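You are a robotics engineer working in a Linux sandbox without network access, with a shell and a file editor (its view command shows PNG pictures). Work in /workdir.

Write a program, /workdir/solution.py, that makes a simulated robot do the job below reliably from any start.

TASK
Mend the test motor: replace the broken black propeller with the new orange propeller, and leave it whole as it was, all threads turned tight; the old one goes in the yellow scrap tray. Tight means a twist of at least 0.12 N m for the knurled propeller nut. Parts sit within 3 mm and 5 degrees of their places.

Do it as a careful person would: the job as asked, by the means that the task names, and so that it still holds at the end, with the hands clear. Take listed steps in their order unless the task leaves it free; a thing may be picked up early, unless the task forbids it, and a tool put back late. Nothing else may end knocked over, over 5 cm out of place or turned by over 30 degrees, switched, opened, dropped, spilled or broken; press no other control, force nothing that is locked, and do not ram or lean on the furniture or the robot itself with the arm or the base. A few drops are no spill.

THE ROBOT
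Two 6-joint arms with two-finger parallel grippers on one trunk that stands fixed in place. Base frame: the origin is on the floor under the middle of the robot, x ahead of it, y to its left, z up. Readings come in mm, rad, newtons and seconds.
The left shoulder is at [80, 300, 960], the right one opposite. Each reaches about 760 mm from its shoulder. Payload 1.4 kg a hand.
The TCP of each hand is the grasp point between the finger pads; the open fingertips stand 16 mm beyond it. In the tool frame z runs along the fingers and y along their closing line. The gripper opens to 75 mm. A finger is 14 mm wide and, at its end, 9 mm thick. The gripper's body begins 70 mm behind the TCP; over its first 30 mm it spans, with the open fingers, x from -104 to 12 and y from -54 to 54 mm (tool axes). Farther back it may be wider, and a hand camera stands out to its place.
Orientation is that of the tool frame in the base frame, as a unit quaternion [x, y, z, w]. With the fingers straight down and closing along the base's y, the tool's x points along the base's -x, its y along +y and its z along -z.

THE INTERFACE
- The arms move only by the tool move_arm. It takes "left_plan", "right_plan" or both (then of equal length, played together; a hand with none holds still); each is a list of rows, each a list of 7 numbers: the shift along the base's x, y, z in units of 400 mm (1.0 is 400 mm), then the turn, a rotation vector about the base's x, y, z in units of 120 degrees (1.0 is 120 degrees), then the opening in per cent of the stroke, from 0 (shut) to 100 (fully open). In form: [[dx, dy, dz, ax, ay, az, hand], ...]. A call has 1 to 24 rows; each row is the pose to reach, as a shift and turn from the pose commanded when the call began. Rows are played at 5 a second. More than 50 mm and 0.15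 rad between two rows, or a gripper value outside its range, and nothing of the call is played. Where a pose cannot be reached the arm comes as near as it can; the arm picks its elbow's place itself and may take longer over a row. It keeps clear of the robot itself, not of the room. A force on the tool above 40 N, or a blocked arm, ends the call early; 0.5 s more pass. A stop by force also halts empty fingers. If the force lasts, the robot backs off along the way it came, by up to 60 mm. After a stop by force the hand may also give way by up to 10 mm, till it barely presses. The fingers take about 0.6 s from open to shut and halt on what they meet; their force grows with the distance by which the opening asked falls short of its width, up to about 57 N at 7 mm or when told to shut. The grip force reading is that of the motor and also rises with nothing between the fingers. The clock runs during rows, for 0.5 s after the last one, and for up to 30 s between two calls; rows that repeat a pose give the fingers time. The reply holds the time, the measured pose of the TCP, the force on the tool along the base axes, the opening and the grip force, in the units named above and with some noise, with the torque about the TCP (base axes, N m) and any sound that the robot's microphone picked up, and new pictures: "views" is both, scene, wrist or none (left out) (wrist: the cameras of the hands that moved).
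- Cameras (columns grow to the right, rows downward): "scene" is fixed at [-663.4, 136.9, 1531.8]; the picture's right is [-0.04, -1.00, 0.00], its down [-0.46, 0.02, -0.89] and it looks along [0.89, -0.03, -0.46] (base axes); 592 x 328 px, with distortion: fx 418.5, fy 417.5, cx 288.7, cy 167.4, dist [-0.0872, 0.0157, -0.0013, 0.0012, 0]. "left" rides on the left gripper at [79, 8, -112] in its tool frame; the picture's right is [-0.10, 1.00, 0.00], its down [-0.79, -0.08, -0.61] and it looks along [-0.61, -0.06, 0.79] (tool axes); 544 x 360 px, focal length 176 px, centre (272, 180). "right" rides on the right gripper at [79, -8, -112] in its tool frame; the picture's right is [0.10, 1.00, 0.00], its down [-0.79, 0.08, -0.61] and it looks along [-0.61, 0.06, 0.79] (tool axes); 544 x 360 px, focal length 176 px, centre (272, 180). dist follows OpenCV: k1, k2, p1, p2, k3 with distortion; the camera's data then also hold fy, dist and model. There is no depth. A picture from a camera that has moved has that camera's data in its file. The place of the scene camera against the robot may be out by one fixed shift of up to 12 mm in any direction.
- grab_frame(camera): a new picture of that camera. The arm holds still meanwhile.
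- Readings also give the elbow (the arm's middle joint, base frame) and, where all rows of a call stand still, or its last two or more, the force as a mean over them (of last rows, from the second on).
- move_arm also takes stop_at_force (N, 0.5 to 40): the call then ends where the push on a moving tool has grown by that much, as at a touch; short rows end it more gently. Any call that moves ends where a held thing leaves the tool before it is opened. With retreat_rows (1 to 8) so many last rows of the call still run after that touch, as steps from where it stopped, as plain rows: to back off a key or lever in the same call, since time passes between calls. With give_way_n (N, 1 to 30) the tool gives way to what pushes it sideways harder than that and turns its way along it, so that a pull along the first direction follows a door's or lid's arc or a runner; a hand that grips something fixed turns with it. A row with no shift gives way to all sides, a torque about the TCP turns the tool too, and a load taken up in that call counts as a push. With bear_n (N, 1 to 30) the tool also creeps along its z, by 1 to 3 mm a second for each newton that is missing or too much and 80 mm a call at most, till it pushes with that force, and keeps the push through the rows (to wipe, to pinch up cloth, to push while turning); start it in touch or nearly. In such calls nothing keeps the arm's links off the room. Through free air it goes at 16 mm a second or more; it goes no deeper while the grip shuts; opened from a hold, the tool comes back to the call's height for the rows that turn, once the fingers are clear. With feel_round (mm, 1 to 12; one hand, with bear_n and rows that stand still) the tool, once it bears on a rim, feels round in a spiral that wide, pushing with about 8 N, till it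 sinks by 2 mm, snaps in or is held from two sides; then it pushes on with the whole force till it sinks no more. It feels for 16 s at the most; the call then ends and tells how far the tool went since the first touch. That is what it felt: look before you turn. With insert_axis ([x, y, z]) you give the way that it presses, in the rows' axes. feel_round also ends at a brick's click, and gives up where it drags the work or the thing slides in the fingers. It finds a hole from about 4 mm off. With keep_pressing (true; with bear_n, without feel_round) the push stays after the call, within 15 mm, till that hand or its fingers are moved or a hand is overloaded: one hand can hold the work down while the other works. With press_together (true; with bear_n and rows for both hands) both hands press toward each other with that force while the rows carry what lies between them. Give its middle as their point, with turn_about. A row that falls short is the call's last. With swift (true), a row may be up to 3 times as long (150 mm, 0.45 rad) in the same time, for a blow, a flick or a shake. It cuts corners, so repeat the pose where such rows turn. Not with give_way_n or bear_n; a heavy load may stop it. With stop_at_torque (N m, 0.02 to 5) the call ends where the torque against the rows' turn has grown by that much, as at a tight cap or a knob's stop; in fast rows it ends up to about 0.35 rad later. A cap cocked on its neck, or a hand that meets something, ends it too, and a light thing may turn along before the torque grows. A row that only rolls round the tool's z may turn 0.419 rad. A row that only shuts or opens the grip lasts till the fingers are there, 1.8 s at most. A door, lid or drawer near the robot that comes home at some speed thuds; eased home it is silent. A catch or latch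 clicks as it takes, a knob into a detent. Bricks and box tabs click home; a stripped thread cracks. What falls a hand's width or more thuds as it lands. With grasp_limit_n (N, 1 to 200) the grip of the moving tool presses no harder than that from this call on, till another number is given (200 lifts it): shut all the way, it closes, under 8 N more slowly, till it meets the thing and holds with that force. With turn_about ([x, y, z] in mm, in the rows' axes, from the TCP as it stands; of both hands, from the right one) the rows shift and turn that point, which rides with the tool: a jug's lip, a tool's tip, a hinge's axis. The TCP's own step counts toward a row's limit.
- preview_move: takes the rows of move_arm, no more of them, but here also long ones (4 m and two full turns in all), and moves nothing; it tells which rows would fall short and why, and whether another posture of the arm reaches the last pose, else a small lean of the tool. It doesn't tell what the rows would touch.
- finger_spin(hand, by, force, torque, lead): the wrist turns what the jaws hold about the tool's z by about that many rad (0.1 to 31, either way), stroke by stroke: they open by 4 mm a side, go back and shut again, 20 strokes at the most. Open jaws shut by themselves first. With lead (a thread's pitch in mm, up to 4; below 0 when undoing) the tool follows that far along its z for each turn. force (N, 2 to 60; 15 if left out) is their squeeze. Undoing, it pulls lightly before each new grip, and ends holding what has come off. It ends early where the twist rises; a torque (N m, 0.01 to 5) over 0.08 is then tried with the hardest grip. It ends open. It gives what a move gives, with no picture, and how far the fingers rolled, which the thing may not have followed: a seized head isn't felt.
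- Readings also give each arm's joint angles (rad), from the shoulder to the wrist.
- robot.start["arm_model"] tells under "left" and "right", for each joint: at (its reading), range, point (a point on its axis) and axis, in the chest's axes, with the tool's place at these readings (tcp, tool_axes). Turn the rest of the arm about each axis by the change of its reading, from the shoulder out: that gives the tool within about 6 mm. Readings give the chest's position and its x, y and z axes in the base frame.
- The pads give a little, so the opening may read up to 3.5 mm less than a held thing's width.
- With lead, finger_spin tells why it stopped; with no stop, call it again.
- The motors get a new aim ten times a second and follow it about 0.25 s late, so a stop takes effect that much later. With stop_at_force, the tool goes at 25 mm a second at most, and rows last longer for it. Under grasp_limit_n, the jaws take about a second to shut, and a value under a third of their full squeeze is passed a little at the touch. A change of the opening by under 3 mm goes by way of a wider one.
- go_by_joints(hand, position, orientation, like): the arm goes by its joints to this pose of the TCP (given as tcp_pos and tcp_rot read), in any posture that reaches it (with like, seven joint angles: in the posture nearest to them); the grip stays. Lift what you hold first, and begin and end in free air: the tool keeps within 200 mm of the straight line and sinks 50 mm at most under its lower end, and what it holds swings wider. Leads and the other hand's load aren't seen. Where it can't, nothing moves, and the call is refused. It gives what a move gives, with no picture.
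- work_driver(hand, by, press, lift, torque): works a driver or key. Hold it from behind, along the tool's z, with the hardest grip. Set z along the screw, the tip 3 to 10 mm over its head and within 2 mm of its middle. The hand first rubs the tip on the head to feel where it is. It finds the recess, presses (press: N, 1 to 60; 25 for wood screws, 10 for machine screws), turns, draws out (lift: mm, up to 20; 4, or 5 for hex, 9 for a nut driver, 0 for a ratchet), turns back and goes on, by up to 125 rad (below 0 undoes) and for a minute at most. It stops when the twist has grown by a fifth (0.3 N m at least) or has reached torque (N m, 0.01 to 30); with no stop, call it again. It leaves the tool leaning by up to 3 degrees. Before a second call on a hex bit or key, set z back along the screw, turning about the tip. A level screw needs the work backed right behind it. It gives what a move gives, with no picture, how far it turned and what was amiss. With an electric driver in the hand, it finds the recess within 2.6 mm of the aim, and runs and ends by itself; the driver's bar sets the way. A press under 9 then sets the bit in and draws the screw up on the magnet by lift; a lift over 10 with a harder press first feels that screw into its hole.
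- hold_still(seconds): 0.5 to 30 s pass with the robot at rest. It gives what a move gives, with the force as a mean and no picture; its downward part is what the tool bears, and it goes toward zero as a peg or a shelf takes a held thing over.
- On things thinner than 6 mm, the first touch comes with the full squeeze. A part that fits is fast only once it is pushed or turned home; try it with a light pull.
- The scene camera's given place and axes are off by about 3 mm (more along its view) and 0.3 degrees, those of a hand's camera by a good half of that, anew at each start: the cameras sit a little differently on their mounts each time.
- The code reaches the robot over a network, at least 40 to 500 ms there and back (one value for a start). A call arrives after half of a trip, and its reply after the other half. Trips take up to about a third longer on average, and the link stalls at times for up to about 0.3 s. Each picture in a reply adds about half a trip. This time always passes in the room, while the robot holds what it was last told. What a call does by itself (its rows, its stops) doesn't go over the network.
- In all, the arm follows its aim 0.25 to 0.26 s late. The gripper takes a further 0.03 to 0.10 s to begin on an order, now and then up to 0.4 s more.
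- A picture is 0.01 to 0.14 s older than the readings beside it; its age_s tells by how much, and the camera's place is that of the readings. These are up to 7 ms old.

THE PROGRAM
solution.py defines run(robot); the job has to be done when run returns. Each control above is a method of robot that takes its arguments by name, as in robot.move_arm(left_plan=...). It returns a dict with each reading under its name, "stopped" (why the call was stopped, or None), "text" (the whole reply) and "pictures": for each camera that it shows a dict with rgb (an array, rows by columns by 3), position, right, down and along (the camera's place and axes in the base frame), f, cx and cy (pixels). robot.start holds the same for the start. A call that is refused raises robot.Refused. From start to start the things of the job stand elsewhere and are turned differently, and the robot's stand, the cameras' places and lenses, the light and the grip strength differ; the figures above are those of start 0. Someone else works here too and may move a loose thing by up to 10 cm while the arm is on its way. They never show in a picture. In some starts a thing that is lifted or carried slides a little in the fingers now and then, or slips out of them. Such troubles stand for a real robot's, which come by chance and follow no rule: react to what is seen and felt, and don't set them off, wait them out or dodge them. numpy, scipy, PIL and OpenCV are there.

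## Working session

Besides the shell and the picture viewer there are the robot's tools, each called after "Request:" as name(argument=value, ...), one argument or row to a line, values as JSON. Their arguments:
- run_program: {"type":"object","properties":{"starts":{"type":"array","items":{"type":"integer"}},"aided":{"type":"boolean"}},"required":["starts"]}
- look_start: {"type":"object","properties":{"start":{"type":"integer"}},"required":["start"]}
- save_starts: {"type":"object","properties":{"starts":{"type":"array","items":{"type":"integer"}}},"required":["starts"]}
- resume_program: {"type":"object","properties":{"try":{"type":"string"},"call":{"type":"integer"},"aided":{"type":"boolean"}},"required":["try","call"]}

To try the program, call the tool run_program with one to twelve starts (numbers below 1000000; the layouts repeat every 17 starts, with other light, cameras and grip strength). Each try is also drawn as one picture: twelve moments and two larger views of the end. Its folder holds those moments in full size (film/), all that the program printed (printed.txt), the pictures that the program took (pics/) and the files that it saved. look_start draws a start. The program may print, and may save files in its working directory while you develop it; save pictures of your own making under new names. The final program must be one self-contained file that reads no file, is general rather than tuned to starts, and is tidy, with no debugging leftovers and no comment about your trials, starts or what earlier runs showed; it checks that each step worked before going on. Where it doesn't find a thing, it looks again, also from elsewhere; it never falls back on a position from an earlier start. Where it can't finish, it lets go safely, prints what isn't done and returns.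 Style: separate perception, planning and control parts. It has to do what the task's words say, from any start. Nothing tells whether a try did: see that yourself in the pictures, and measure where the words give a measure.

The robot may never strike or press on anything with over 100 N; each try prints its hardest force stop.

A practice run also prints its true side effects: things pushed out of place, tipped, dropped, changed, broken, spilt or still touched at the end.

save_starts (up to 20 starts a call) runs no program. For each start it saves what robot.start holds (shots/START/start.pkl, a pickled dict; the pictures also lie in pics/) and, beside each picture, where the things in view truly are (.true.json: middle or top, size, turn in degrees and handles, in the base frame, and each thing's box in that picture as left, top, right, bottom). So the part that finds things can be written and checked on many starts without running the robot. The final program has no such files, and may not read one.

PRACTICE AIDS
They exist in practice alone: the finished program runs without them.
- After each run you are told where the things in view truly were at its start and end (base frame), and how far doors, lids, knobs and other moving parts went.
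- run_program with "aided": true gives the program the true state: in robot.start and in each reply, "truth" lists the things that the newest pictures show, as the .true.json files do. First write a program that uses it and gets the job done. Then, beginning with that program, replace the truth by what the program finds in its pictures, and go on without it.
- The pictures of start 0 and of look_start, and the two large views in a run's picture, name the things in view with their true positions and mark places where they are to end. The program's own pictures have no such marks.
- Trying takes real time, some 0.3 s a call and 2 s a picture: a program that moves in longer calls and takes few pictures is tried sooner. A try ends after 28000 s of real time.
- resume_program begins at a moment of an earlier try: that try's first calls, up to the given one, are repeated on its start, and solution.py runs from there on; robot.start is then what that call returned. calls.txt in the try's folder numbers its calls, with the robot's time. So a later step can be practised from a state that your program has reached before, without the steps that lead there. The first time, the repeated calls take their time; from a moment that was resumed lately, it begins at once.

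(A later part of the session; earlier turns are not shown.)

```bash
cd /workdir; cat src/e_control.py; cat dev/core.py dev/lib.py dev/o.sh
```

```text
# =============================================================================
# Control
# =============================================================================

class Trouble(Exception):
    """A step of the job could not be done."""


class Arm:
    """Moves one arm in the calibrated frame, making up for the friction of its joints.

    A joint comes to rest short of its aim by `band` on the side it came from, and
    off by a slowly changing `bias`; both are learned from the moves in free air.
    """

    STIFFNESS = np.array([80, 80, 80, 10, 10, 10.0])
    BACKLASH = np.array([0.002, 0, 0, 0, 0, 0])
    ROW_SHIFT, ROW_TURN, MOST_ROWS = 48.0, 0.145, 24

    def __init__(self, robot, side):
        self.robot, self.side = robot, side
        self.chain = Chain(robot.start, side)
        picture = robot.start["pictures"][side]
        given = inverse(self.chain.pose(self.chain.home)) @ camera_pose(picture)
        self.mount = measure_mount(picture, given, side, robot.start[side + "_opening"]).pose
        self.calibration = Calibration(self.chain, self.mount)
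        self.aim, self.bias, self.lean = self.chain.home, np.zeros(6), np.zeros(6)
        self.motors, self.slack = self.chain.home, np.zeros(6)
        self.band = np.array([6, 12, 11, 7, 6, 7]) * 1e-3
        self.stroke = 100.0
        self.read(robot.start)

    # ---- readings

    def read(self, reply):
        """Take in a reply; the rounded joint angles are sharpened by the TCP's reading."""
        self.reply = reply
        motors = np.array(reply[self.side + "_joint angles"])[Chain.JOINTS]
        tool, jacobian = self.chain.motion(motors)
        shift, miss = jacobian[:3], reply[self.side + "_tcp_pos"] - tool[:3, 3]
        motors += shift.T @ np.linalg.solve(shift @ shift.T + 200 ** 2 * np.eye(3), miss)
        self.slack = np.clip(self.slack + motors - self.motors, -self.BACKLASH, self.BACKLASH)
        self.motors = motors

    @property
    def joints(self):
        return self.motors - self.slack

    @property
    def tool(self):
        return self.calibration.tool(self.joints)

    @property
    def opening(self):
        return self.reply[self.side + "_opening"]

    @property
    def shoulder(self):
        return carry(self.calibration.base, self.chain.points[0])

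    def outward(self, place):
        """The level direction from the shoulder to a place."""
        return unit((np.asarray(place) - self.shoulder) * [1, 1, 0])

    def leaned(self, tool, angle):
        """A tool pose with the fingers swung away from the shoulder."""
        return pose(tool[:3, 3], turn(np.cross(self.outward(tool[:3, 3]), UP) * angle) @ tool[:3, :3])

    def solve(self, goal, near=None, lean=0.9, margin=0.025):
        """The joint readings for a pose, leaned by as little as it takes and `lean` at most, or None."""
        near, angle = self.chain.home if near is None else near, 0.0
        while angle <= lean:
            joints = self.calibration.joints(self.leaned(goal, angle), near)
            lack = 0.2 if joints is None else margin - self.chain.margin(joints)
            if lack <= 0:
                return joints
            angle += np.clip(0.4 * lack, 0.003, 0.08)
        return None

    # ---- commands

    def send(self, aims, **options):
        """Play a list of joint aims, in as many rows and calls as they need."""
        frames, postures = [self.chain.pose(self.aim)], [self.aim]
        for aim in aims:
            aim = np.clip(aim, self.chain.limits[:, 0] + 0.005, self.chain.limits[:, 1] - 0.005)
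            step, last = twist(inverse(frames[-1]) @ self.chain.pose(aim)), postures[-1]
            count = int(max(norm(step[:3]) / self.ROW_SHIFT, norm(step[3:]) / self.ROW_TURN) * 1.02) + 1
            for share in np.arange(1, count + 1) / count:
                postures.append(last + share * (aim - last))
                frames.append(self.chain.pose(postures[-1]))
        for first in range(0, len(frames) - 1, self.MOST_ROWS):
            origin, *batch = frames[first:first + self.MOST_ROWS + 1]
            rows = [[*(frame - origin)[:3, 3] / 400,
                     *rotvec(frame[:3, :3] @ origin[:3, :3].T) / np.radians(120), self.stroke]
                    for frame in batch]
            self.read(self.robot.move_arm(**{self.side + "_plan": np.array(rows).tolist()}, **options))
            self.aim = postures[first + len(batch)]
            if self.reply["stopped"]:
                self.aim, self.lean = self.joints + self.bias, np.zeros(6)
                return False
        return True

    def follow(self, path, free=True, load=np.zeros(6), **options):
        """Pass through a list of joint readings; `load` is a joint torque to add on top."""
        aims, last = [], self.joints
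        for joints in path:
            moving = np.abs(joints - last) > 0.0007
            self.lean = np.where(moving, np.sign(joints - last), self.lean)
            last = np.where(moving, joints, last)
            aims.append(joints + self.bias + self.band * self.lean + load / self.STIFFNESS)
        before = self.joints
        done = self.send(aims + aims[-1:], **options)
        if done:
            swept = np.ptp([before, *path], axis=0) > 0.01
            self.slack = np.where(swept, self.BACKLASH * self.lean, self.slack)
        if done and free:
            short = np.clip(path[-1] - self.joints, -0.015, 0.015)
            self.bias = self.bias + 0.35 * short
            learn = 0.15 * (np.abs(self.joints - before) > 0.003)
            self.band = np.clip(self.band + learn * short * self.lean, 0.002, 0.025)
        return done

    def line(self, goal, step, start=None):
        """Joint readings along the straight way to a pose, easing in and out."""
        start = self.tool if start is None else start
        way = twist(inverse(start) @ goal)
        count = int(max(norm(way[:3]) / step, norm(way[3:]) / 0.13)) + 1
        shares = np.arange(1, count + 1) / count
        if count > 2:
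            shares = np.r_[shares[0] / 2, shares[:-1], 1 - shares[0] / 3, 1]
        path = [self.joints]
        for share in shares:
            path.append(self.solve(between(start, goal, share), path[-1]))
            if path[-1] is None:
                raise Trouble("a pose is out of reach")
        return path[1:]

    def move(self, goal, step=25.0, **options):
        return self.follow(self.line(goal, step), **options)

    def swing(self, joints, pace=0.1):
        """Go to a posture by the joints."""
        start = self.joints
        count = int(np.max(np.abs(joints - start) * [1, 1, 1, 0.7, 0.7, 0.7]) / pace) + 1
        shares = np.r_[0.4, np.arange(1, count), count - 0.3, count] / count
        return self.follow([start + share * (joints - start) for share in shares])

    def settle(self, goal, point=(0, 0, 0), across=0.5, along=1.2, askew=0.02, tries=25):
        """Bring a point that rides with the tool to where it is at `goal`, with the lightest joints that can."""
        axes = self.calibration.tool(self.line(goal, np.inf)[-1])[:3, :3]
        limits = np.array([across, across, along, askew, askew, askew])
        for _ in range(tries):
            tool = self.tool
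            miss = np.r_[carry(goal, point) - carry(tool, point), rotvec(axes @ tool[:3, :3].T)] / limits
            if max(norm(miss[:2]), abs(miss[2]), norm(miss[3:])) < 1 and not self.lean[1]:
                return True
            slopes = self.calibration.slopes(self.joints)[:, :6]
            slopes[:3] += np.cross(slopes[3:].T, carry(tool, point)).T
            slopes /= limits[:, None]
            for movers in ([3, 4, 5], [0, 3, 4, 5], [2, 3, 4, 5], [0, 2, 3, 4, 5], [0, 1, 2, 3, 4, 5]):
                joints = self.joints.copy()
                joints[movers] += np.linalg.lstsq(slopes[:, movers], miss, rcond=None)[0]
                if norm(miss - slopes @ (joints - self.joints)) < 0.8 and self.chain.margin(joints) > 0.01:
                    break
            self.lean = np.zeros(6)
            self.follow([joints])
        return False

    def torques(self, force=(0, 0, 0), moment=(0, 0, 0)):
        """The joint torques with which the tool exerts a force (N) and a moment (N m)."""
        jacobian = self.chain.motion(self.joints + self.calibration.offsets)[1]
        axes = self.calibration.base[:3, :3].T
        return jacobian[:3].T @ axes @ force / 1000 + jacobian[3:].T @ axes @ moment

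    def relax(self):
        """Stop pushing on anything."""
        self.lean = np.zeros(6)
        self.follow([self.joints], free=False)

    def open(self, width):
        self.stroke = min(100.0, 100 * width / FULL_OPENING)
        self.send([self.aim] * 2)

    def shut(self, force):
        self.stroke = 0.0
        self.send([self.aim] * 2, grasp_limit_n=force)

    def snapshot(self):
        """A picture from the hand, at rest."""
        self.send([self.aim], views="wrist")
        view = View(self.reply["pictures"][self.side], self.tool @ self.mount)
        view.hide_hand(self.tool, self.side, self.opening)
        return view
"""loads the src parts into one namespace, plus drawing helpers"""
import glob,pickle,sys
for _f in sorted(glob.glob('/workdir/src/[a-z]_*.py')): exec(compile(open(_f).read(),_f,'exec'))
from lib import load
np.set_printoptions(suppress=True,precision=2,linewidth=200)
def draw(view,items,s=4,pad=12,crop=None):
    uv=np.concatenate([view.project(carry(T,view.outline(T,sh)[0])) for T,sh in items]+[np.zeros((0,2))])
    if len(uv) and not crop: x0,y0=np.maximum(uv.min(0).astype(int)-pad,0);x1,y1=uv.max(0).astype(int)+pad
    else: x0,y0,x1,y1=crop or (0,0,544,360)
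    im=cv2.resize(view.rgb[y0:y1,x0:x1,::-1].copy(),None,fx=s,fy=s,interpolation=cv2.INTER_CUBIC)
    for u in uv: cv2.circle(im,tuple((((u-[x0,y0]+.5)*s-.5)*8).astype(int)),7,(0,255,0),-1,shift=3)
    return np.ascontiguousarray(im[::-1,::-1])
def label(im,t):
    cv2.putText(im,t,(3,14),0,0.5,(0,0,0),3);cv2.putText(im,t,(3,14),0,0.5,(0,255,255),1);return im
def sheet(ims,cols,path='/workdir/dev/m.png',size=None,labels=None):
    if size: ims=[cv2.resize(np.ascontiguousarray(i),None,fx=size/max(i.shape[:2]),fy=size/max(i.shape[:2]),interpolation=cv2.INTER_AREA) for i in ims]
    if labels: ims=[label(np.ascontiguousarray(i),str(t)) for i,t in zip(ims,labels)]
    H=max(i.shape[0] for i in ims);W=max(i.shape[1] for i in ims)
    ims=[cv2.copyMakeBorder(np.ascontiguousarray(i),0,H-i.shape[0],0,W-i.shape[1],0) for i in ims]
    while len(ims)%cols: ims.append(ims[0]*0)
    cv2.imwrite(path,np.vstack([np.hstack(ims[r:r+cols]) for r in range(0,len(ims),cols)]))
import numpy as np, pickle, os
from scipy.spatial.transform import Rotation as Rot
DOWN=Rot.from_quat([0,1,0,0])
def rx(d): return Rot.from_euler('x',d,degrees=True)
def ry(d): return Rot.from_euler('y',d,degrees=True)
def rz(d): return Rot.from_euler('z',d,degrees=True)
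class Log:
    """wraps the robot, pickles every reply"""
    def __init__(s,r): s.r=r; s.start=r.start; s.Refused=r.Refused; s.f=open('log.pkl','wb'); s.n=0; s.put('start',{},r.start)
    def put(s,name,kw,rep):
        pickle.dump((name,kw,rep),s.f); s.f.flush()
    def __getattr__(s,name):
        def f(**kw):
            rep=getattr(s.r,name)(**kw); s.n+=1; s.put(name,kw,rep); return rep
        return f
def load(d):
    out=[]
    with open(d+'/log.pkl','rb') as f:
        while True:
            try: out.append(pickle.load(f))
            except EOFError: return out
class Arm:
    def __init__(s,robot,side):
        s.r=robot;s.side=side;s.last=robot.start;s.open=min(100,s.last[side+'_opening']/0.75)
        s.cp=s.p.copy(); s.cR=s.R
    @property
    def p(s): return np.array(s.last[s.side+'_tcp_pos'])
    @property
    def R(s): return Rot.from_quat(s.last[s.side+'_tcp_rot'])
    def show(s,tag=''):
        L=s.last;k=s.side
        print(tag,'t',L['t'],'p',s.p,'err',(s.p-s.cp).round(1),np.degrees((s.R*s.cR.inv()).as_rotvec()).round(1),'F',L[k+'_contact_force'],'M',L[k+'_moment'],'op',L[k+'_opening'],L[k+'_grip_force'],L['stopped'])
    def extra(s):
        skip=('t:','left_','right_','chest','head','left joints','right joints','truth')
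        return ' | '.join(l[:400] for l in s.last['text'].split('\n') if not l.startswith(skip))
    def play(s,poses,views=None,**k):
        rows=[list((np.array(p)-s.cp)/400)+list((R*s.cR.inv()).as_rotvec()/(2*np.pi/3))+[s.open] for p,R in poses]
        kw={s.side+'_plan':[[float(x) for x in r] for r in rows]}
        if views: kw['views']=views
        s.last=s.r.move_arm(**kw,**k)
        s.cp=np.array(poses[-1][0],float); s.cR=poses[-1][1]
        return s.last
    def go(s,p,R=None,views=None,step=35,hold=0,tag='go',**k):
        R=s.cR if R is None else R
        d=np.array(p,float)-s.cp; w=(R*s.cR.inv()).as_rotvec()
        n=int(max(np.linalg.norm(d)/step,np.linalg.norm(w)/0.12))+1
        poses=[(s.cp+d*(i+1)/n,Rot.from_rotvec(w*(i+1)/n)*s.cR) for i in range(n)]
        poses+=[poses[-1]]*hold
        while len(poses)>24:
            s.play(poses[:24],**k); poses=poses[24:]
        s.play(poses,views,**k); s.show(tag)
        e=s.extra()
        if e: print('    ',e)
        return s.last
from kin import Kin,J,rodr
BAND=np.array([3,11,6.5,5.5,5,6])/1000
class TArm(Arm):
    """arm in the corrected frame"""
    def __init__(s,robot,side,off,start=None):
        super().__init__(robot,side); s.K=Kin(start or robot.start,side); s.off=np.radians(off)
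    @property
    def q(s):
        q=np.array(s.last[s.side+'_joint angles'])[J]
        return q
    def pose(s): return s.K.fk(s.q+s.off)
    def show(s,tag=''):
        L=s.last;k=s.side;p,R=s.pose()
        print(tag,'t',L['t'],'p',p.round(1),'tilt',np.degrees(R[:2,2]).round(1),'yaw',round(np.degrees(np.arctan2(-R[1,0],-R[0,0])),1),'F',L[k+'_contact_force'],'M',L[k+'_moment'],'op',L[k+'_opening'],L[k+'_grip_force'],L['stopped'] or '')
    def sync(s): s.cp,R=s.K.fk(s.q); s.cR=Rot.from_matrix(R)
    def to(s,p,R,views=None,tol=None,**k):
        q,e=s.K.ik(np.array(p,float),R.as_matrix(),s.q+s.off); q=q-s.off
        assert e<1 and s.K.margin(q).min()>0.02,(q,e)
        for i in range(12 if tol else 1):
            d=q-s.q
            pc,Rc=s.K.fk(q+BAND*np.clip(d/0.002,-1,1)*(1 if tol else 0))
            s.go(pc,Rot.from_matrix(Rc),views=None if tol else views,hold=1,tag=f'  to{i}',**k)
            if tol and np.linalg.norm(s.pose()[0]-p)<tol: break
        if tol and views: s.go(s.cp,views=views)
    def grip(s,mm,views=None,**k):
        s.open=mm/0.75; s.go(s.cp,hold=2,views=views,tag='grip',**k)
    def call(s,name,**k):
        s.last=getattr(s.r,name)(hand=s.side,**k); s.show(name); print('    ',s.extra()); s.sync(); return s.last
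for r in "$@"; do echo == $r; grep -v '^look' /workdir/runs/$r/out.txt | cut -c1-400 | sed 's/  */ /g; s/truth orange propeller/T/; s/\[203.0, 19.0, 11.0\]//; s/\.0\b//g' | tr '\n' '~' | sed 's/~ T / T /g; s/~ truth / truth /g' | tr '~' '\n'; done
```

```bash
cd /workdir/dev; for f in x1 x2 x4 x7 x8; do echo "#### $f"; cat $f.py; done
```

```text
#### x1
from core import *
from lib import Log
import contextlib
def grasp(place,yaw,lean=np.zeros(3)): return pose(place,turn(lean)@turn(UP*yaw)@FINGERS_DOWN)
def outward(arm,p): return unit(np.r_[(np.array(p)-arm.shoulder)[:2],0])
def leaning(arm,p,yaw,angle): return grasp(p,yaw,np.cross(outward(arm,p),UP)*angle)
def reachable(arm,frame,margin=0.06):
    for a in np.radians(np.arange(0,50,3)):
        g=pose(frame[:3,3],turn(np.cross(outward(arm,frame[:3,3]),UP)*a)@frame[:3,:3])
        if arm.solve(g,margin=margin) is not None: return g
def show(a,tag):
    T=a.tool;L=a.reply;k=a.side
    print(tag,'t',L['t'],'p',T[:3,3].round(1),'tilt',np.degrees(T[:2,2]).round(1),'yaw %.1f'%np.degrees(heading(-T[:,0])),'F',L[k+'_contact_force'],'M',L[k+'_moment'],'op',L[k+'_opening'],L[k+'_grip_force'],L['stopped'] or '',' '.join(l for l in L['text'].split('\n') if l.startswith('heard')),flush=True)
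def truth(a,*keys):
    for t in a.reply.get('truth') or []:
        if any(k in t['name'] for k in keys) and 'centre' in t and t['centre'][1]>-1e9: print('    truth',t['name'],t['centre'],t['yaw'],t['tilt'],t['size'])
BLADES=[Piece(box(-10,10,-102,102,99,109))]
def look(a,top,tag='look'):
    v=a.snapshot();sh=STAND+top;d=a.calibration.doubt(a.joints)
    m=v.fit(np.eye(4),sh,d)
    if m.score<0.7: m=best([m,v.fit(np.eye(4),sh,d*4,v.slide(np.eye(4),sh,25),(8,5,3,2))])
    if m.score>0.55: a.calibration.add(a.joints,v.camera,m); v.camera=a.tool@a.mount
    print(tag,'score %.2f'%m.score,'moved',carry(m.pose,[0,0,120])-[0,0,120],np.degrees(rotvec(m.pose[:3,:3])),'off',np.degrees(a.calibration.offsets),a.calibration.values[6:9])
    return v
def travel(a,goal,height=175):
    if a.tool[2,3]<height-10: a.move(raised(a.tool,height-a.tool[2,3]))
    a.swing(a.solve(raised(goal,max(0,height-goal[2,3]))))
    if goal[2,3]<height: a.move(goal)
def save(a,name):
    pickle.dump({k:v for k,v in a.__dict__.items() if k not in('robot','reply')},open(name+'.pkl','wb'));print('SAVED',name,'calls',a.robot.n,flush=True)
def restore(robot,path):
    a=Arm.__new__(Arm);a.__dict__.update(pickle.load(open(path,'rb')));a.robot=robot;a.reply=robot.start;return a
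def begin(robot):
    arms={s:Arm(robot,s) for s in('left','right')};found=[]
    for s,sg in(('left',1),('right',-1)):
        a=arms[s];yaw=-sg*np.radians(30);p=np.r_[a.shoulder[:2],1010]+350*np.array([np.cos(yaw),np.sin(yaw),0])
        a.move(raised(a.tool,60),40);a.swing(a.solve(leaning(a,p,yaw,np.radians(25))))
        v=a.snapshot();m=find_stand(v);print(s,'survey',m.score);found.append((m,a,v))
    m=best([f[0] for f in found]);side='left' if m.pose[1,3]>0 else 'right'
    for mm,a,v in found:
        a.calibration=Calibration(a.chain,a.mount,m.pose)
        if a.side!=side: a.swing(a.solve(a.calibration.base@raised(a.chain.pose(a.chain.home),50)))
        elif mm.score>0.7: a.calibration.add(a.joints,v.camera,mm)
    a=arms[side];top=BLADES+placed(level(UP*110),CONE);y0=heading(outward(a,[0,0,0]));look(a,top)
    for yaw,z in((-1.2,190),(1.2,190),(0,180)):
        a.swing(a.solve(grasp([0,0,z],y0+yaw)));look(a,top)
    return a,y0
#### x2
from x1 import *
def run(robot):
  with open('out.txt','w') as f, contextlib.redirect_stdout(f):
    robot=Log(robot);a,y0=begin(robot);top=BLADES+placed(level(UP*110),CONE);sg=1 if a.side=='left' else -1
    g=grasp([0,0,130],y0-sg*0.6);a.open(55);a.move(raised(g,15));look(a,top);a.settle(g,across=0.8);show(a,'at cone')
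    a.shut(20);show(a,'shut')
    for h in(8,14,20,26):
        a.move(raised(g,h),4,free=False);show(a,'pull')
        if a.tool[2,3]>135: break
    a.move(raised(g,45),10);look(a,BLADES+placed(level(UP*109),NUT))
    park=grasp([-95,100*sg,20],-sg*np.pi/2)
    travel(a,raised(park,15));look(a,[]);a.settle(raised(park,4),across=1.5);a.move(raised(park,-2),2,free=False);show(a,'down');a.relax();a.open(55);a.move(raised(park,45));look(a,[]);truth(a,'cone')
    top=BLADES+placed(level(UP*109),NUT);a.open(40)
    travel(a,grasp([0,0,150],y0));look(a,top);save(a,'s1')
    z=127.5;S=1.6
    for k in range(40):
        s=grasp([0,0,z],y0-S);e=grasp([0,0,z+0.5],y0+S)
        if k: a.follow(a.line(grasp([0,0,z],y0),25)[:-2]+a.line(s,25,grasp([0,0,z],y0))[1:])
        else: a.move(raised(s,15))
        if k%4==0: look(a,placed(level(UP*(z-127.5)),top));truth(a,'nut','black prop')
        a.settle(s,across=1.2);a.shut(60 if k==0 else 25)
        if k==0:
            show(a,'shut')
            for d in(.03,.06,.09,.12,.2,.3): a.move(grasp([0,0,z],y0-S+d),free=False);show(a,'  break %.2f'%d)
        m=grasp([0,0,z+.25],y0);a.follow(a.line(m,25)[:-2]+a.line(e,25,m)[1:],free=False);z0=a.tool[2,3];a.move(raised(e,6),3,free=False);show(a,'pulled %d rise %.1f'%(k,a.tool[2,3]-z0))
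        if a.tool[2,3]>z0+3: break
        a.relax();a.open(40);z+=0.5
    look(a,BLADES);truth(a,'nut','black prop');save(a,'s2')
    for h in(12,18,25,40): a.move(raised(e,h),4);show(a,'lift');look(a,BLADES);truth(a,'nut')
    park=grasp([-95,30*sg,18.5],-sg*np.pi/2)
    travel(a,raised(park,15));look(a,[]);a.settle(raised(park,4),across=1.5);a.move(raised(park,-2),2,free=False);show(a,'down');a.relax();a.open(45);a.move(raised(park,45));look(a,[]);truth(a,'nut')
    travel(a,grasp([0,0,150],y0));look(a,BLADES);a.move(grasp([0,0,145],-sg*np.pi/2));look(a,BLADES);save(a,'s3')
    g=grasp([0,0,116.5],-sg*np.pi/2);a.open(36);a.move(raised(g,14));look(a,BLADES);a.settle(g);show(a,'at hub');a.shut(20);show(a,'shut');look(a,BLADES);truth(a,'black prop')
    for h in(5,10,16,22,30,45): a.move(raised(g,h),3);show(a,'lift')
    look(a,[]);truth(a,'black prop');save(a,'s4')
#### x4
from x1 import *
def pp(tag,m): print(tag,'score %.2f'%m.score,m.pose[:3,3],'tilt',np.degrees(m.pose[:2,2]),'yaw %.1f'%np.degrees(heading(m.pose[:,0])),flush=True)
def locate(a,guess,shape,doubt,top,tag):
    v=look(a,top);m=v.fit(guess,shape,doubt,v.slide(guess,shape,12),(8,5,3,2,2));pp(tag,m);return m,v
def inhand(a,held,shape,top,tag):
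    v=look(a,top);m=v.fit(a.tool@held,shape,spread(2,2,2,.1,.1,.1),None,(8,5,3,2,2));pp(tag,m);h=inverse(a.tool)@m.pose;print('    slid',twist(inverse(held)@h)*[1,1,1,57,57,57]);return h
def run(robot):
  with open('out.txt','w') as f, contextlib.redirect_stdout(f):
    left=robot.start['left_tcp_pos'][1]<150;robot=Log(robot)
    if left: a=restore(robot,'/workdir/runs/013_start4/s5.pkl');P=level([136,-63,26],np.radians(-103))
    else:
        a=restore(robot,'/workdir/runs/012_start14/s4.pkl');P=level([184,-19,26],np.radians(-85))
        g=grasp([35,205,24],0)
        travel(a,raised(g,60));show(a,'over tray');look(a,[]);a.move(raised(g,12));show(a,'in tray');look(a,[]);truth(a,'black prop');a.move(g,4,free=False);show(a,'down');a.relax();a.open(34);a.move(raised(g,70));look(a,[]);truth(a,'black prop');a.open(75)
    sg=1 if left else -1;y0=heading(a.outward([0,0,0]));top=plain(FLANGE+SHAFT)
    y1=heading(a.outward(P[:3,3]));P=level(P[:3,3],y1+wrap(heading(P[:,0])-y1,np.pi))
    def grip(P):
        g=a.calibration.tool(a.solve(grasp(P[:3,3]+[0,0,30],heading(P[:,0])),margin=0.05))
        return pose(P[:3,3]+[0,0,3.5]-g[:3,2]*17,g[:3,:3])
    g=grip(P);print('grip',g)
    if not left: travel(a,raised(g,60))
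    a.open(44)
    for h in(40,20):
        a.move(raised(g,h));m,v=locate(a,P,NEW_PROPELLER,spread(5,5,4,.01,.01,.1),top,'orange');P=m.pose;g=grip(P)
    a.settle(g,point=[0,0,15]);m,v=locate(a,P,NEW_PROPELLER,spread(3,3,3,.01,.01,.1),top,'orange');P=m.pose;g=grip(P);a.settle(g,point=[0,0,15]);show(a,'at hub');truth(a,'orange prop','holder')
    a.shut(20);show(a,'shut');held=inhand(a,inverse(a.tool)@P,NEW_PROPELLER,top,'held');truth(a,'orange prop','holder')
    g=a.tool
    for h in(5,10,16,25): a.move(raised(g,h),3,free=h>20);show(a,'lift');held=inhand(a,held,NEW_PROPELLER,top,'held');truth(a,'orange prop','holder')
    goal=level([0,0,145],-sg*np.pi/2)@inverse(held)
    travel(a,goal,190);show(a,'over');held=inhand(a,held,NEW_PROPELLER,top,'held');truth(a,'orange prop');a.held=held;save(a,'s6')
#### x7
from x4 import *
def run(robot):
  with open('out.txt','w') as f, contextlib.redirect_stdout(f):
    left=robot.start['left_tcp_pos'][1]<150;robot=Log(robot)
    if left: a=restore(robot,'/workdir/runs/013_start4/s5.pkl');P=level([136,-63,26],np.radians(-103))
    else:
        a=restore(robot,'/workdir/runs/012_start14/s4.pkl');P=level([184,-19,26],np.radians(-85))
        g=grasp([35,205,24],0)
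        travel(a,raised(g,60));a.move(raised(g,12));a.move(g,4,free=False);show(a,'down');a.relax();a.open(34);a.move(raised(g,70));look(a,[]);truth(a,'black prop');a.open(75)
    sg=1 if left else -1;y0=heading(a.outward([0,0,0]));top=plain(FLANGE+SHAFT)
    y1=heading(a.outward(P[:3,3]))
    def grip(P):
        p=carry(P,[48,0,5.35]);g=a.leaned(grasp(p,y1+wrap(heading(P[:,0])-y1,np.pi)),0.3);g=a.calibration.tool(a.solve(raised(g,40),margin=0.05))
        return pose(p-g[:3,2]*10,g[:3,:3])
    g=grip(P);print('grip',g)
    a.open(44);travel(a,raised(g,60),100 if left else 175)
    for h in(35,15):
        a.move(raised(g,h));m,v=locate(a,P,NEW_PROPELLER,spread(5,5,4,.01,.01,.1),top,'orange');P=m.pose;g=grip(P)
    n=robot.n;print(a.settle(g,point=[0,0,10],across=2,along=2),robot.n-n);show(a,'at blade');truth(a,'orange prop','ler holder')
    a.shut(20);show(a,'shut');held0=inverse(a.tool)@level(P[:3,3],heading(P[:,0]));held=inhand(a,held0,NEW_PROPELLER,top,'held');truth(a,'orange prop','ler holder')
    g=a.tool
    for h in(22,): a.move(raised(g,h),3,free=False);show(a,'lift');held=inhand(a,held0,NEW_PROPELLER,top,'held');truth(a,'orange prop','ler holder')
    held=pose(held[:3,3],held0[:3,:3]);spot=level([-95,-100 if left else 90,0],-np.pi/2)
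    travel(a,raised(spot,30)@inverse(held),190);show(a,'over');inhand(a,held,NEW_PROPELLER,top,'held');truth(a,'orange prop')
    a.move(raised(spot,3)@inverse(held),4,free=False);show(a,'down');truth(a,'orange prop');a.relax();a.open(40);a.move(raised(a.tool,45));truth(a,'orange prop')
    P=spot
    def grip(P): return grasp(P[:3,3]+[0,0,18.5],wrap(heading(P[:,0])+sg*np.pi/2,np.pi)-sg*np.pi/2)
    for h in(50,20):
        a.move(raised(grip(P),h));m,v=locate(a,P,NEW_PROPELLER,spread(8,8,3,.03,.03,.2),top,'orange');P=m.pose;truth(a,'orange prop')
    n=robot.n;print(a.settle(grip(P),point=[0,0,12],across=0.8,along=1),robot.n-n);show(a,'at hub');a.shut(30);show(a,'shut');held0=inverse(a.tool)@P;held=inhand(a,held0,NEW_PROPELLER,top,'held');truth(a,'orange prop')
    def measure(held):
        v=look(a,top);m=v.fit(a.tool@held,NEW_PROPELLER,spread(2,2,2,.02,.05,.05),None,(8,5,3,2,2));pp('held',m);return inverse(a.tool)@m.pose
    a.move(raised(a.tool,25),8);held=measure(held);print(held)
    at=lambda x,y,z:grasp([x,y,z+18],-sg*np.pi/2)
    travel(a,at(0,0,140),175);show(a,'over');held=measure(held);truth(a,'orange prop');a.held=held;save(a,'s6')
    for dx,dy in((0,0),(1,0),(0,1),(-2,0),(0,-2),(0,0)):
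        a.move(at(dx,dy,133));h=measure(held);n=robot.n;print('OFFSET',dx,dy,a.settle(at(dx,dy,131)@pose(-h[:3,3]*[1,1,0]),point=h[:3,3]),robot.n-n,(a.tool@h)[:3,3]);truth(a,'orange prop')
        g=at(dx,dy,131)@pose(-h[:3,3]*[1,1,0])
        for z in(-6,-11):
            a.move(raised(g,z),2,free=False);show(a,'  down %d %s'%(z,(a.tool@h)[:3,3]));truth(a,'orange prop')
        h=measure(held);a.move(at(dx,dy,136),3,free=False)
#### x8
from x4 import *
def run(robot):
  with open('out.txt','w') as f, contextlib.redirect_stdout(f):
    left=robot.start['left_tcp_pos'][1]<150;robot=Log(robot)
    a=restore(robot,'/workdir/runs/020_start4/s6.pkl' if left else '/workdir/runs/021_start14/s6.pkl')
    sg=1 if left else -1;y0=heading(a.outward([0,0,0]));top=plain(FLANGE+SHAFT)
    def measure(held,shape,top):
        v=look(a,top);m=v.fit(a.tool@held,shape,spread(2,2,1.5,.015,.04,.05),None,(8,5,3,2,2));pp('held',m);return inverse(a.tool)@m.pose
    def insert(held,shape,top,yaw,name):
        for k in range(8):
            h=measure(held,shape,top);p=h[:3,3]
            y=yaw-(wrap(heading((a.tool@h)[:,0])-heading(a.tool[:,0]),np.pi) if shape is NEW_PROPELLER else 0)
            g=grasp([0,0,131],y)@pose(-p)
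            if k==0: a.move(raised(g,2));h=measure(h,shape,top);p=h[:3,3];g=grasp([0,0,131],y)@pose(-p)
            print('settle',a.settle(g,point=p),carry(a.tool,p));truth(a,name)
            a.move(raised(g,-11),2,free=False);show(a,'  down %s'%carry(a.tool,p));truth(a,name)
            if carry(a.tool,p)[2]<125: return g,p
            a.move(raised(g,3),3,free=False)
    g,p=insert(a.held,NEW_PROPELLER,top,-sg*np.pi/2,'orange prop')
    a.move(raised(g,-36),3,free=False);show(a,'seated %s'%carry(a.tool,p));truth(a,'orange prop');a.relax();a.open(40);a.move(raised(a.tool,40));P=level([0,0,98],-np.pi/2)
    m,v=locate(a,P,NEW_PROPELLER,spread(1,1,3,.03,.03,.1),BLADES,'orange');truth(a,'orange prop');save(a,'s7');top=placed(m.pose,plain(NEW_PROPELLER))+plain(SHAFT)
    N=level([-95,31 if left else -32,0]);grip=lambda N:grasp(N[:3,3]+[0,0,18.5],-sg*np.pi/2)
    travel(a,raised(grip(N),40))
    for h in(40,18):
        a.move(raised(grip(N),h));m,v=locate(a,N,NUT,spread(5,5,1.5,.01,.01,.01),top,'nut');N=m.pose;truth(a,'knurled')
        if m.score==0 and left: N=level([-97,-33,0])
    a.settle(grip(N),point=[0,0,12],across=0.8,along=1);a.shut(25);show(a,'shut');assert a.opening>20;held=measure(inverse(a.tool)@N,NUT,top);print(held)
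    travel(a,grasp([0,0,155],y0+1.6));show(a,'over')
    g,p=insert(held,NUT,top,y0+1.6,'knurled')
    a.move(raised(g,-24),2,free=False);show(a,'on thread %s'%carry(a.tool,p));truth(a,'knurled');look(a,top);save(a,'s8')
    z=a.tool[2,3];S=1.6;tight=False
    for k in range(15):
        s=grasp([0,0,z],y0+S)
        if k:
            a.follow(a.line(grasp([0,0,z],y0),25)[:-2]+a.line(s,25,grasp([0,0,z],y0))[1:])
            if k%4==0: look(a,top+placed(level(UP*(z-18.5)),plain(NUT)))
            a.settle(s,across=1.2);a.shut(25)
        press=a.torques([0,0,-4 if k<2 else 0])
        n=2 if k<10 else 24
        for i in range(1,n+1):
            a.move(grasp([0,0,z-0.5*i/n],y0+S-2*S*i/n),free=False,load=press);M=a.reply[a.side+'_moment'][2];print('%.2f/%.0f'%(M,-(a.aim-a.joints)[5]*1e3),end=' ')
            if M>0.15: a.read(robot.hold_still(seconds=1));M=a.reply[a.side+'_moment'][2];print('(%.2f)'%M,end=' ')
            if M>0.24: tight=True;break
        show(a,'turn %d'%k)
        z-=0.5
        if k<3: z0=a.tool[2,3];a.move(raised(a.tool,6),3,free=False);show(a,'pulled rise %.1f'%(a.tool[2,3]-z0));a.move(raised(a.tool,z0-a.tool[2,3]),3,free=False)
        a.relax();a.open(40);truth(a,'knurled','orange prop')
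        if tight: break
        if k==9: save(a,'s9')
    a.move(raised(a.tool,30));look(a,top);truth(a,'knurled','orange prop');save(a,'s10')
```

```bash
cd /workdir/dev; for f in u3 mont fake; do echo "#### $f"; cat $f.py; done; ls ../runs; ls ../runs/023_start14 | head -30; cat ../runs/023_start14/out.txt | tail -40 | cut -c1-250
```

```text
#### u3
from core import *
import io,contextlib
def views(run,side,state,first=0):
    """replays the calibration over a logged run; returns views in the stand frame"""
    L=load('../runs/'+run);S=pickle.load(open(state,'rb'));cal=S['calibration'];ch=cal.chain;out=[]
    for i,(n,kw,r) in enumerate(L):
        if i<max(first,1) or side not in r.get('pictures',{}): continue
        q=np.array(r[side+'_joint angles'])[Chain.JOINTS];v=View(r['pictures'][side],cal.tool(q)@cal.mount);v.hide_hand(cal.tool(q),side,r[side+'_opening'])
        sh=STAND+[Piece(lathe((10,90),(3,128)))];m=v.fit(np.eye(4),sh,cal.doubt(q)*4)
        if m.score>0.7: cal.add(q,v.camera,m);v.camera=cal.tool(q)@cal.mount
        v.tool=cal.tool(q);v.i=i;v.q=q;out.append(v)
    return out
def sdist(v,T,pts,goal):
    uv=v.project(carry(T,pts));a=uv[hull(uv)];e=np.roll(a,-1,0)-a;n=np.c_[e[:,1],-e[:,0]]/np.linalg.norm(e,axis=1)[:,None]
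    return ((goal[:,None]-a)*n).sum(2).max(1)
def learn(items,make,D0,sd,rounds=8):
    """items: dicts v,T0,cov,kind"""
    D=dict(D0);keys=list(D);sd=np.array([sd(k) for k in keys])
    for rnd in range(rounds):
        A=np.diag(sd**-2.);b=np.array([D0[k]-D[k] for k in keys])/sd**2
        for s in items:
            v=s['v'];sh=make(D,s['kind']);m=v.fit(s['T0'],sh,s['cov'],s.get('T'),(6,4,3,2) if rnd<2 else (3,2));T=s['T']=m.pose;s['sc']=m.score
            P,N,C=v.outline(T,sh)
            if len(P)<8: continue
            uv=v.project(carry(T,P));d,g=v.edges(uv,N,C,3 if rnd<3 else 2);goal=uv+d[:,None]*N
            K=np.argmin([np.abs(sdist(v,T,p.points,uv))+(0 if p.cue else 99) for p in sh],axis=0);Jd=np.zeros((len(d),len(keys)))
            for j,key in enumerate(keys):
                s2=make({**D,key:D[key]+0.02*sd[j]},s['kind'])
                for k in set(K):
                    if not np.array_equal(sh[k].points,s2[k].points): mm=K==k;Jd[mm,j]=(sdist(v,T,sh[k].points,goal[mm])-sdist(v,T,s2[k].points,goal[mm]))/(0.02*sd[j])
            Y=v.local(carry(T,P));G=np.c_[N,-(N*Y[:,:2]).sum(1)/Y[:,2]]*v.focal/Y[:,2:]@v.camera[:3,:3].T@T[:3,:3];Jm=np.c_[G,np.cross(P,G)];w=np.clip((g-5)/15,0,1)/(1+(d/.7)**2)
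            pr=np.linalg.inv(s['cov']);Hi=np.linalg.inv(Jm.T@(Jm*w[:,None])+pr);B=Jm.T@(Jd*w[:,None])
            A+=Jd.T@(Jd*w[:,None])-B.T@Hi@B;b+=Jd.T@(w*d)-B.T@Hi@(Jm.T@(w*d)-pr@twist(inverse(s['T0'])@T))
        x=np.linalg.solve(A,b);D={k:D[k]+dd for k,dd in zip(keys,x)}
    print(' '.join('%s=%.2f(%.2f)'%(k,D[k],e) for k,e in zip(keys,np.sqrt(np.diag(np.linalg.inv(A))))));print('scores',np.array([s['sc'] for s in items]))
    for s in items: print('   ',s['kind'],twist(inverse(s['T0'])@s['T'])*[1,1,1,57,57,57])
    return D
if __name__=='__main__':
    V=views('013_start4','left','../runs/012_start4/s4.pkl');print(len(V))
    R=[9,16,28,42,58,74,88,97,101]
    D0=dict(hr=8.5,zc=5.5,L=101.3,**{f'c{r}':c for r,c in zip(R,[3.5,5.5,8.5,9.5,9,7.5,5,3,1])},a0=0.6,a1=0.35,a2=0.2,sw=0.)
    def make(D,kind):
        cue='dark' if kind=='black' else 'orange';pts=[]
        for r in R:
            a=np.interp(r,[9,45,101],[D['a0'],D['a1'],D['a2']]);c=D[f'c{r}'];x=D['L'] if r==101 else r
            pts+=[(x,s*c*np.cos(a)+D['sw']*r/100,D['zc']+s*c*np.sin(a)) for s in(-1,1)]
        b=np.array(pts)
        return [Piece(b,cue),Piece(b*[-1,-1,1],cue if kind!='black' else None),Piece(lathe((D['hr'],0),(D['hr'],11)),cue)]+[Piece(box(s*7,s*11,-3,3,3,8)) for s in(-1,1)]
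    for sg in(1,-1):
        items=[dict(v=v,kind='orange',T0=level([136,-63,26],np.radians(-103)),cov=spread(2,2,1,.01,.01,.01)) for v in V[3:]]
        items+=[dict(v=V[2],kind='black',T0=level([33,204.5,4],np.radians(178)),cov=spread(2,2,1.5,.01,.01,.03))]
        items+=[dict(v=V[1],kind='black',T0=V[1].tool@pose([0,0,17])@pose(axes=np.diag([1,-1,-1.])),cov=spread(2,2,1.5,.02,.02,.03))]
        D=learn(items,make,{**D0,**{k:D0[k]*sg for k in('a0','a1','a2')}},lambda k:0.3 if k[0]=='a' else 2)
        sheet([draw(s['v'],[(s['T'],make(D,s['kind']))]) for s in items[3:]],4,size=460,path=f'm{sg}.png')
#### mont
import sys,cv2,numpy as np
# usage: mont.py out cols scale rot [crop x0,y0,x1,y1 | -] files...
out,cols,sc,rot,crop=sys.argv[1],int(sys.argv[2]),float(sys.argv[3]),int(sys.argv[4]),sys.argv[5]
ims=[]
for f in sys.argv[6:]:
    i=cv2.imread(f)
    if crop!='-':
        x0,y0,x1,y1=map(int,crop.split(',')); i=i[y0:y1,x0:x1]
    if rot: i=i[::-1,::-1]
    i=cv2.resize(np.ascontiguousarray(i),None,fx=sc,fy=sc,interpolation=cv2.INTER_CUBIC if sc>=1 else cv2.INTER_AREA)
    p=f.split('/'); lab=p[-1][:-4]
    if len(p)>2 and p[-3][:3].isdigit(): lab=p[-3][:3]+'/'+lab
    cv2.putText(i,lab,(3,14),0,0.5,(0,0,0),3);cv2.putText(i,lab,(3,14),0,0.5,(0,255,255),1)
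    ims.append(i)
H=max(i.shape[0] for i in ims);W=max(i.shape[1] for i in ims)
ims=[cv2.copyMakeBorder(i,0,H-i.shape[0],0,W-i.shape[1],0) for i in ims]
while len(ims)%cols: ims.append(ims[0]*0)
cv2.imwrite(out,np.vstack([np.hstack(ims[r:r+cols]) for r in range(0,len(ims),cols)]))
#### fake
from core import *
class Fake:
    def __init__(s,start,seed=0,noise=0.9):
        s.start=start;s.rng=np.random.default_rng(seed);s.noise=noise;s.n=0;s.t=0;s.st={}
        for side in('left','right'):
            ch=Chain(start,side);s.st[side]=dict(ch=ch,T=ch.pose(ch.home),aim=ch.home.copy(),q=ch.home.copy(),e=np.zeros(3),k=s.rng.uniform(.7,1.3,6),b=s.rng.normal(0,1,6)*[1,3,3,1.5,1,1]*1e-3,op=75.)
    def move_arm(s,**kw):
        s.n+=1;rep=dict(stopped=None,text='',pictures={})
        for side,S in s.st.items():
            ch=S['ch']
            if side+'_plan' in kw:
                rows=np.array(kw[side+'_plan']);T0=S['T'];e0=S['e'];s.t+=0.6+0.2*len(rows)
                if np.abs(rows[:,:6]).max()>1e-7: S['e']=s.rng.normal(0,s.noise,3)
                for row in rows:
                    S['T']=pose(T0[:3,3]+row[:3]*400,turn(row[3:6]*np.radians(120))@T0[:3,:3])
                    aim=ch.solve(pose(S['e'])@S['T'],S['aim']);S['aim']=aim if aim is not None else S['aim']
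                    r=norm((ch.pose(S['q'])[:3,3]-ch.points[0])[:2]);band=S['k']*np.array([4,3+0.026*r,7.5,4.5,3,6])*1e-3
                    S['q']=np.clip(S['q'],S['aim']+S['b']-band,S['aim']+S['b']+band)
            rep[side+'_joint angles']=np.insert(S['q'],2,0).tolist();rep[side+'_tcp_pos']=ch.pose(S['q'])[:3,3];rep[side+'_opening']=75.
        return rep
def grasp(place,yaw): return pose(place,turn(UP*yaw)@FINGERS_DOWN)
if __name__=='__main__':
    start=pickle.load(open('../shots/14/start.pkl','rb'))
    cases=[('nut near',[400,-110,867],0,0.5,1.2),('nut 14',[450,-60,867],0,0.5,1.2),('nut 14 loose',[450,-60,867],0,1.2,1.2),('prop 14 l22',[634,-79,785],22,1,1.2),('prop 14 l28',[634,-79,785],28,1,1.2),('prop 3 l12',[584,-156,785],12,1,1.2),('prop 3 l18',[584,-156,785],18,1,1.2)]
    for name,p,lean,across,along in cases:
        N=[];ok=[];E=[]
        for seed in range(12):
            r=Fake(start,seed);a=Arm(r,'right');g=a.leaned(grasp(p,heading(a.outward(p))+(1.3 if lean else 0)),np.radians(lean));q=a.solve(g);a.swing(a.solve(raised(g,30)))
            for k in range(4):
                a.move(raised(g,20));a.move(g);E.append(a.tool[:3,3]-p);n=r.n;ok.append(a.settle(g,across=across,along=along));N.append(r.n-n)
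        print(name,'q',q,'calls',np.mean(N).round(1),np.percentile(N,[50,90]),'ok',np.mean(ok).round(2),'first err',np.sqrt(np.mean(np.square(E),0)),a.band*1e3)
002_start1
003_start4
004_start4
004_start8
005_start8
006_start4
007_start4
008_start4
010_start0
010_start1
010_start11
010_start12
010_start14
010_start15
010_start16
010_start2
010_start6
010_start9
011_start14
011_start4
012_start14
012_start4
013_start4
014_start4
015_start14
016_start4
017_start4
018_start4
019_start14
020_start4
021_start14
022_start4
023_start14
calls.txt
film
film.png
log.pkl
out.txt
pics
printed.txt
s10.pkl
s7.pkl
s8.pkl
s9.pkl
solution.py
    truth knurled propeller nut [103.0, 40.0, 153.0] -33.0 131 [24.0, 23.0, 12.0]
0.14/-26 0.14/-22 turn 1 t 541.9 p [ -0.6   1.1 138.7] tilt [-0.2  0.4] yaw -58.4 F [3.0, 1.5, 0.8] M [-0.06, -0.05, 0.14] op 5.3 27.9  
pulled rise 0.9 t 543.1 p [ -1.4   0.5 139.6] tilt [-0.4  0.2] yaw -58.4 F [-2.7, -1.3, -7.3] M [0.1, -0.03, 0.04] op 5.3 28.1  
    truth orange propeller [450.0, -60.0, 843.0] -89.0 0 [203.0, 19.0, 11.0]
    truth knurled propeller nut [93.0, 82.0, 151.0] 69.0 90 [24.0, 23.0, 12.0]
0.13/-26 0.14/-24 turn 2 t 567.3 p [  0.8  -0.6 143.5] tilt [ 0.3 -0.4] yaw -58.4 F [0.4, 0.6, -1.8] M [-0.03, -0.01, 0.14] op 5.3 27.7  
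pulled rise 0.3 t 569.1 p [  0.3  -1.2 143.8] tilt [ 0.2 -0.6] yaw -58.3 F [-1.7, -0.2, -6.1] M [0.07, -0.03, 0.05] op 5.3 28.0  
    truth orange propeller [450.0, -60.0, 843.0] -89.0 0 [203.0, 19.0, 11.0]
    truth knurled propeller nut [93.0, 82.0, 151.0] 69.0 90 [24.0, 23.0, 12.0]
0.17/-22 (0.19) 0.08/-25 turn 3 t 592.1 p [  0.3   0.5 140.7] tilt [ 0.1 -0.2] yaw -58.3 F [3.1, 2.1, -0.9] M [0.05, -0.07, 0.08] op 5.4 25.5  
    truth orange propeller [450.0, -60.0, 843.0] -89.0 0 [203.0, 19.0, 11.0]
    truth knurled propeller nut [93.0, 82.0, 151.0] 69.0 90 [24.0, 23.0, 12.0]
look score 1.00 moved [-0.16  0.73  0.93] [ 0.11 -0.03  0.01] off [-0.11  0.3  -0.21  2.45 -1.37 -0.13] [439.44 -54.59 741.25]
0.16/-25 (0.18) 0.18/-23 (0.15) turn 4 t 617.1 p [  0.5   0.1 142.7] tilt [ 0.5 -0.2] yaw -58.4 F [2.9, 1.6, 0.2] M [-0.08, 0.01, 0.15] op 5.4 28.3  
    truth orange propeller [450.0, -60.0, 843.0] -89.0 0 [203.0, 19.0, 11.0]
    truth knurled propeller nut [93.0, 82.0, 151.0] 69.0 90 [24.0, 23.0, 12.0]
0.20/-24 (0.17) 0.18/-25 (0.18) turn 5 t 641.0 p [  0.5   0.1 138.1] tilt [-0.1 -0.3] yaw -58.3 F [2.8, 1.9, -0.8] M [0.0, 0.01, 0.18] op 5.3 28.0  
    truth orange propeller [450.0, -60.0, 843.0] -89.0 0 [203.0, 19.0, 11.0]
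    truth knurled propeller nut [93.0, 82.0, 151.0] 69.0 90 [24.0, 23.0, 12.0]
0.16/-24 (0.13) 0.16/-24 (0.16) turn 6 t 665.2 p [  0.7  -0.1 141.5] tilt [ 0.5 -0.4] yaw -58.3 F [3.2, 2.7, 0.0] M [-0.09, 0.02, 0.16] op 5.2 28.5  
    truth orange propeller [450.0, -60.0, 843.0] -89.0 0 [203.0, 19.0, 11.0]
    truth knurled propeller nut [93.0, 82.0, 151.0] 69.0 90 [24.0, 23.0, 12.0]
0.14/-23 0.13/-26 turn 7 t 687.1 p [  0.7  -0.7 140.8] tilt [ 0.4 -0.1] yaw -58.2 F [2.8, 1.7, 1.0] M [-0.07, -0.01, 0.13] op 5.5 28.1  
    truth orange propeller [450.0, -60.0, 843.0] -89.0 0 [203.0, 19.0, 11.0]
    truth knurled propeller nut [93.0, 82.0, 151.0] 69.0 90 [24.0, 23.0, 12.0]
look score 1.00 moved [ 0.19 -0.17  1.25] [-0.11 -0.1  -0.  ] off [-0.1   0.35 -0.17  2.4  -1.4  -0.14] [439.57 -54.78 741.15]
0.13/-25 0.14/-23 turn 8 t 710.5 p [  0.4   0.  139.6] tilt [ 0.3 -0.2] yaw -58.3 F [4.6, 2.5, 0.6] M [-0.12, 0.1, 0.14] op 5.4 27.9  
    truth orange propeller [450.0, -60.0, 843.0] -89.0 0 [203.0, 19.0, 11.0]
    truth knurled propeller nut [93.0, 82.0, 151.0] 69.0 90 [24.0, 23.0, 12.0]
0.15/-29 0.16/-25 (0.19) turn 9 t 733.0 p [  0.3  -0.2 139.7] tilt [ 0.1 -0.2] yaw -58.2 F [2.4, 2.1, 0.3] M [-0.11, 0.02, 0.19] op 5.2 27.7  
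    truth orange propeller [450.0, -60.0, 843.0] -89.0 0 [203.0, 19.0, 11.0]
    truth knurled propeller nut [93.0, 82.0, 151.0] 69.0 90 [24.0, 23.0, 12.0]
SAVED s9 calls 134
0.13/-26 0.10/-13 0.14/-27 0.16/-23 (0.16) 0.14/-26 0.11/-25 0.16/-31 (0.17) 0.13/-24 0.18/-21 (0.11) 0.09/-22 0.19/-26 (0.19) 0.15/-27 0.10/-25 0.12/-17 0.18/-25 (0.18) 0.19/-26 (0.19) 0.17/-24 (0.15) 0.09/-19 0.17/-27 (0.25) turn 10 t 781.3 p [  1.
    truth orange propeller [450.0, -60.0, 843.0] -89.0 0 [203.0, 19.0, 11.0]
    truth knurled propeller nut [93.0, 82.0, 151.0] 69.0 90 [24.0, 23.0, 12.0]
look score 1.00 moved [ 0.27 -0.53 -2.08] [-0.12  0.16  0.09] off [-0.1   0.13 -0.18  2.5  -1.42 -0.13] [439.29 -55.12 741.7 ]
    truth orange propeller [450.0, -60.0, 843.0] -89.0 0 [203.0, 19.0, 11.0]
    truth knurled propeller nut [93.0, 82.0, 151.0] 69.0 90 [24.0, 23.0, 12.0]
SAVED s10 calls 169
```

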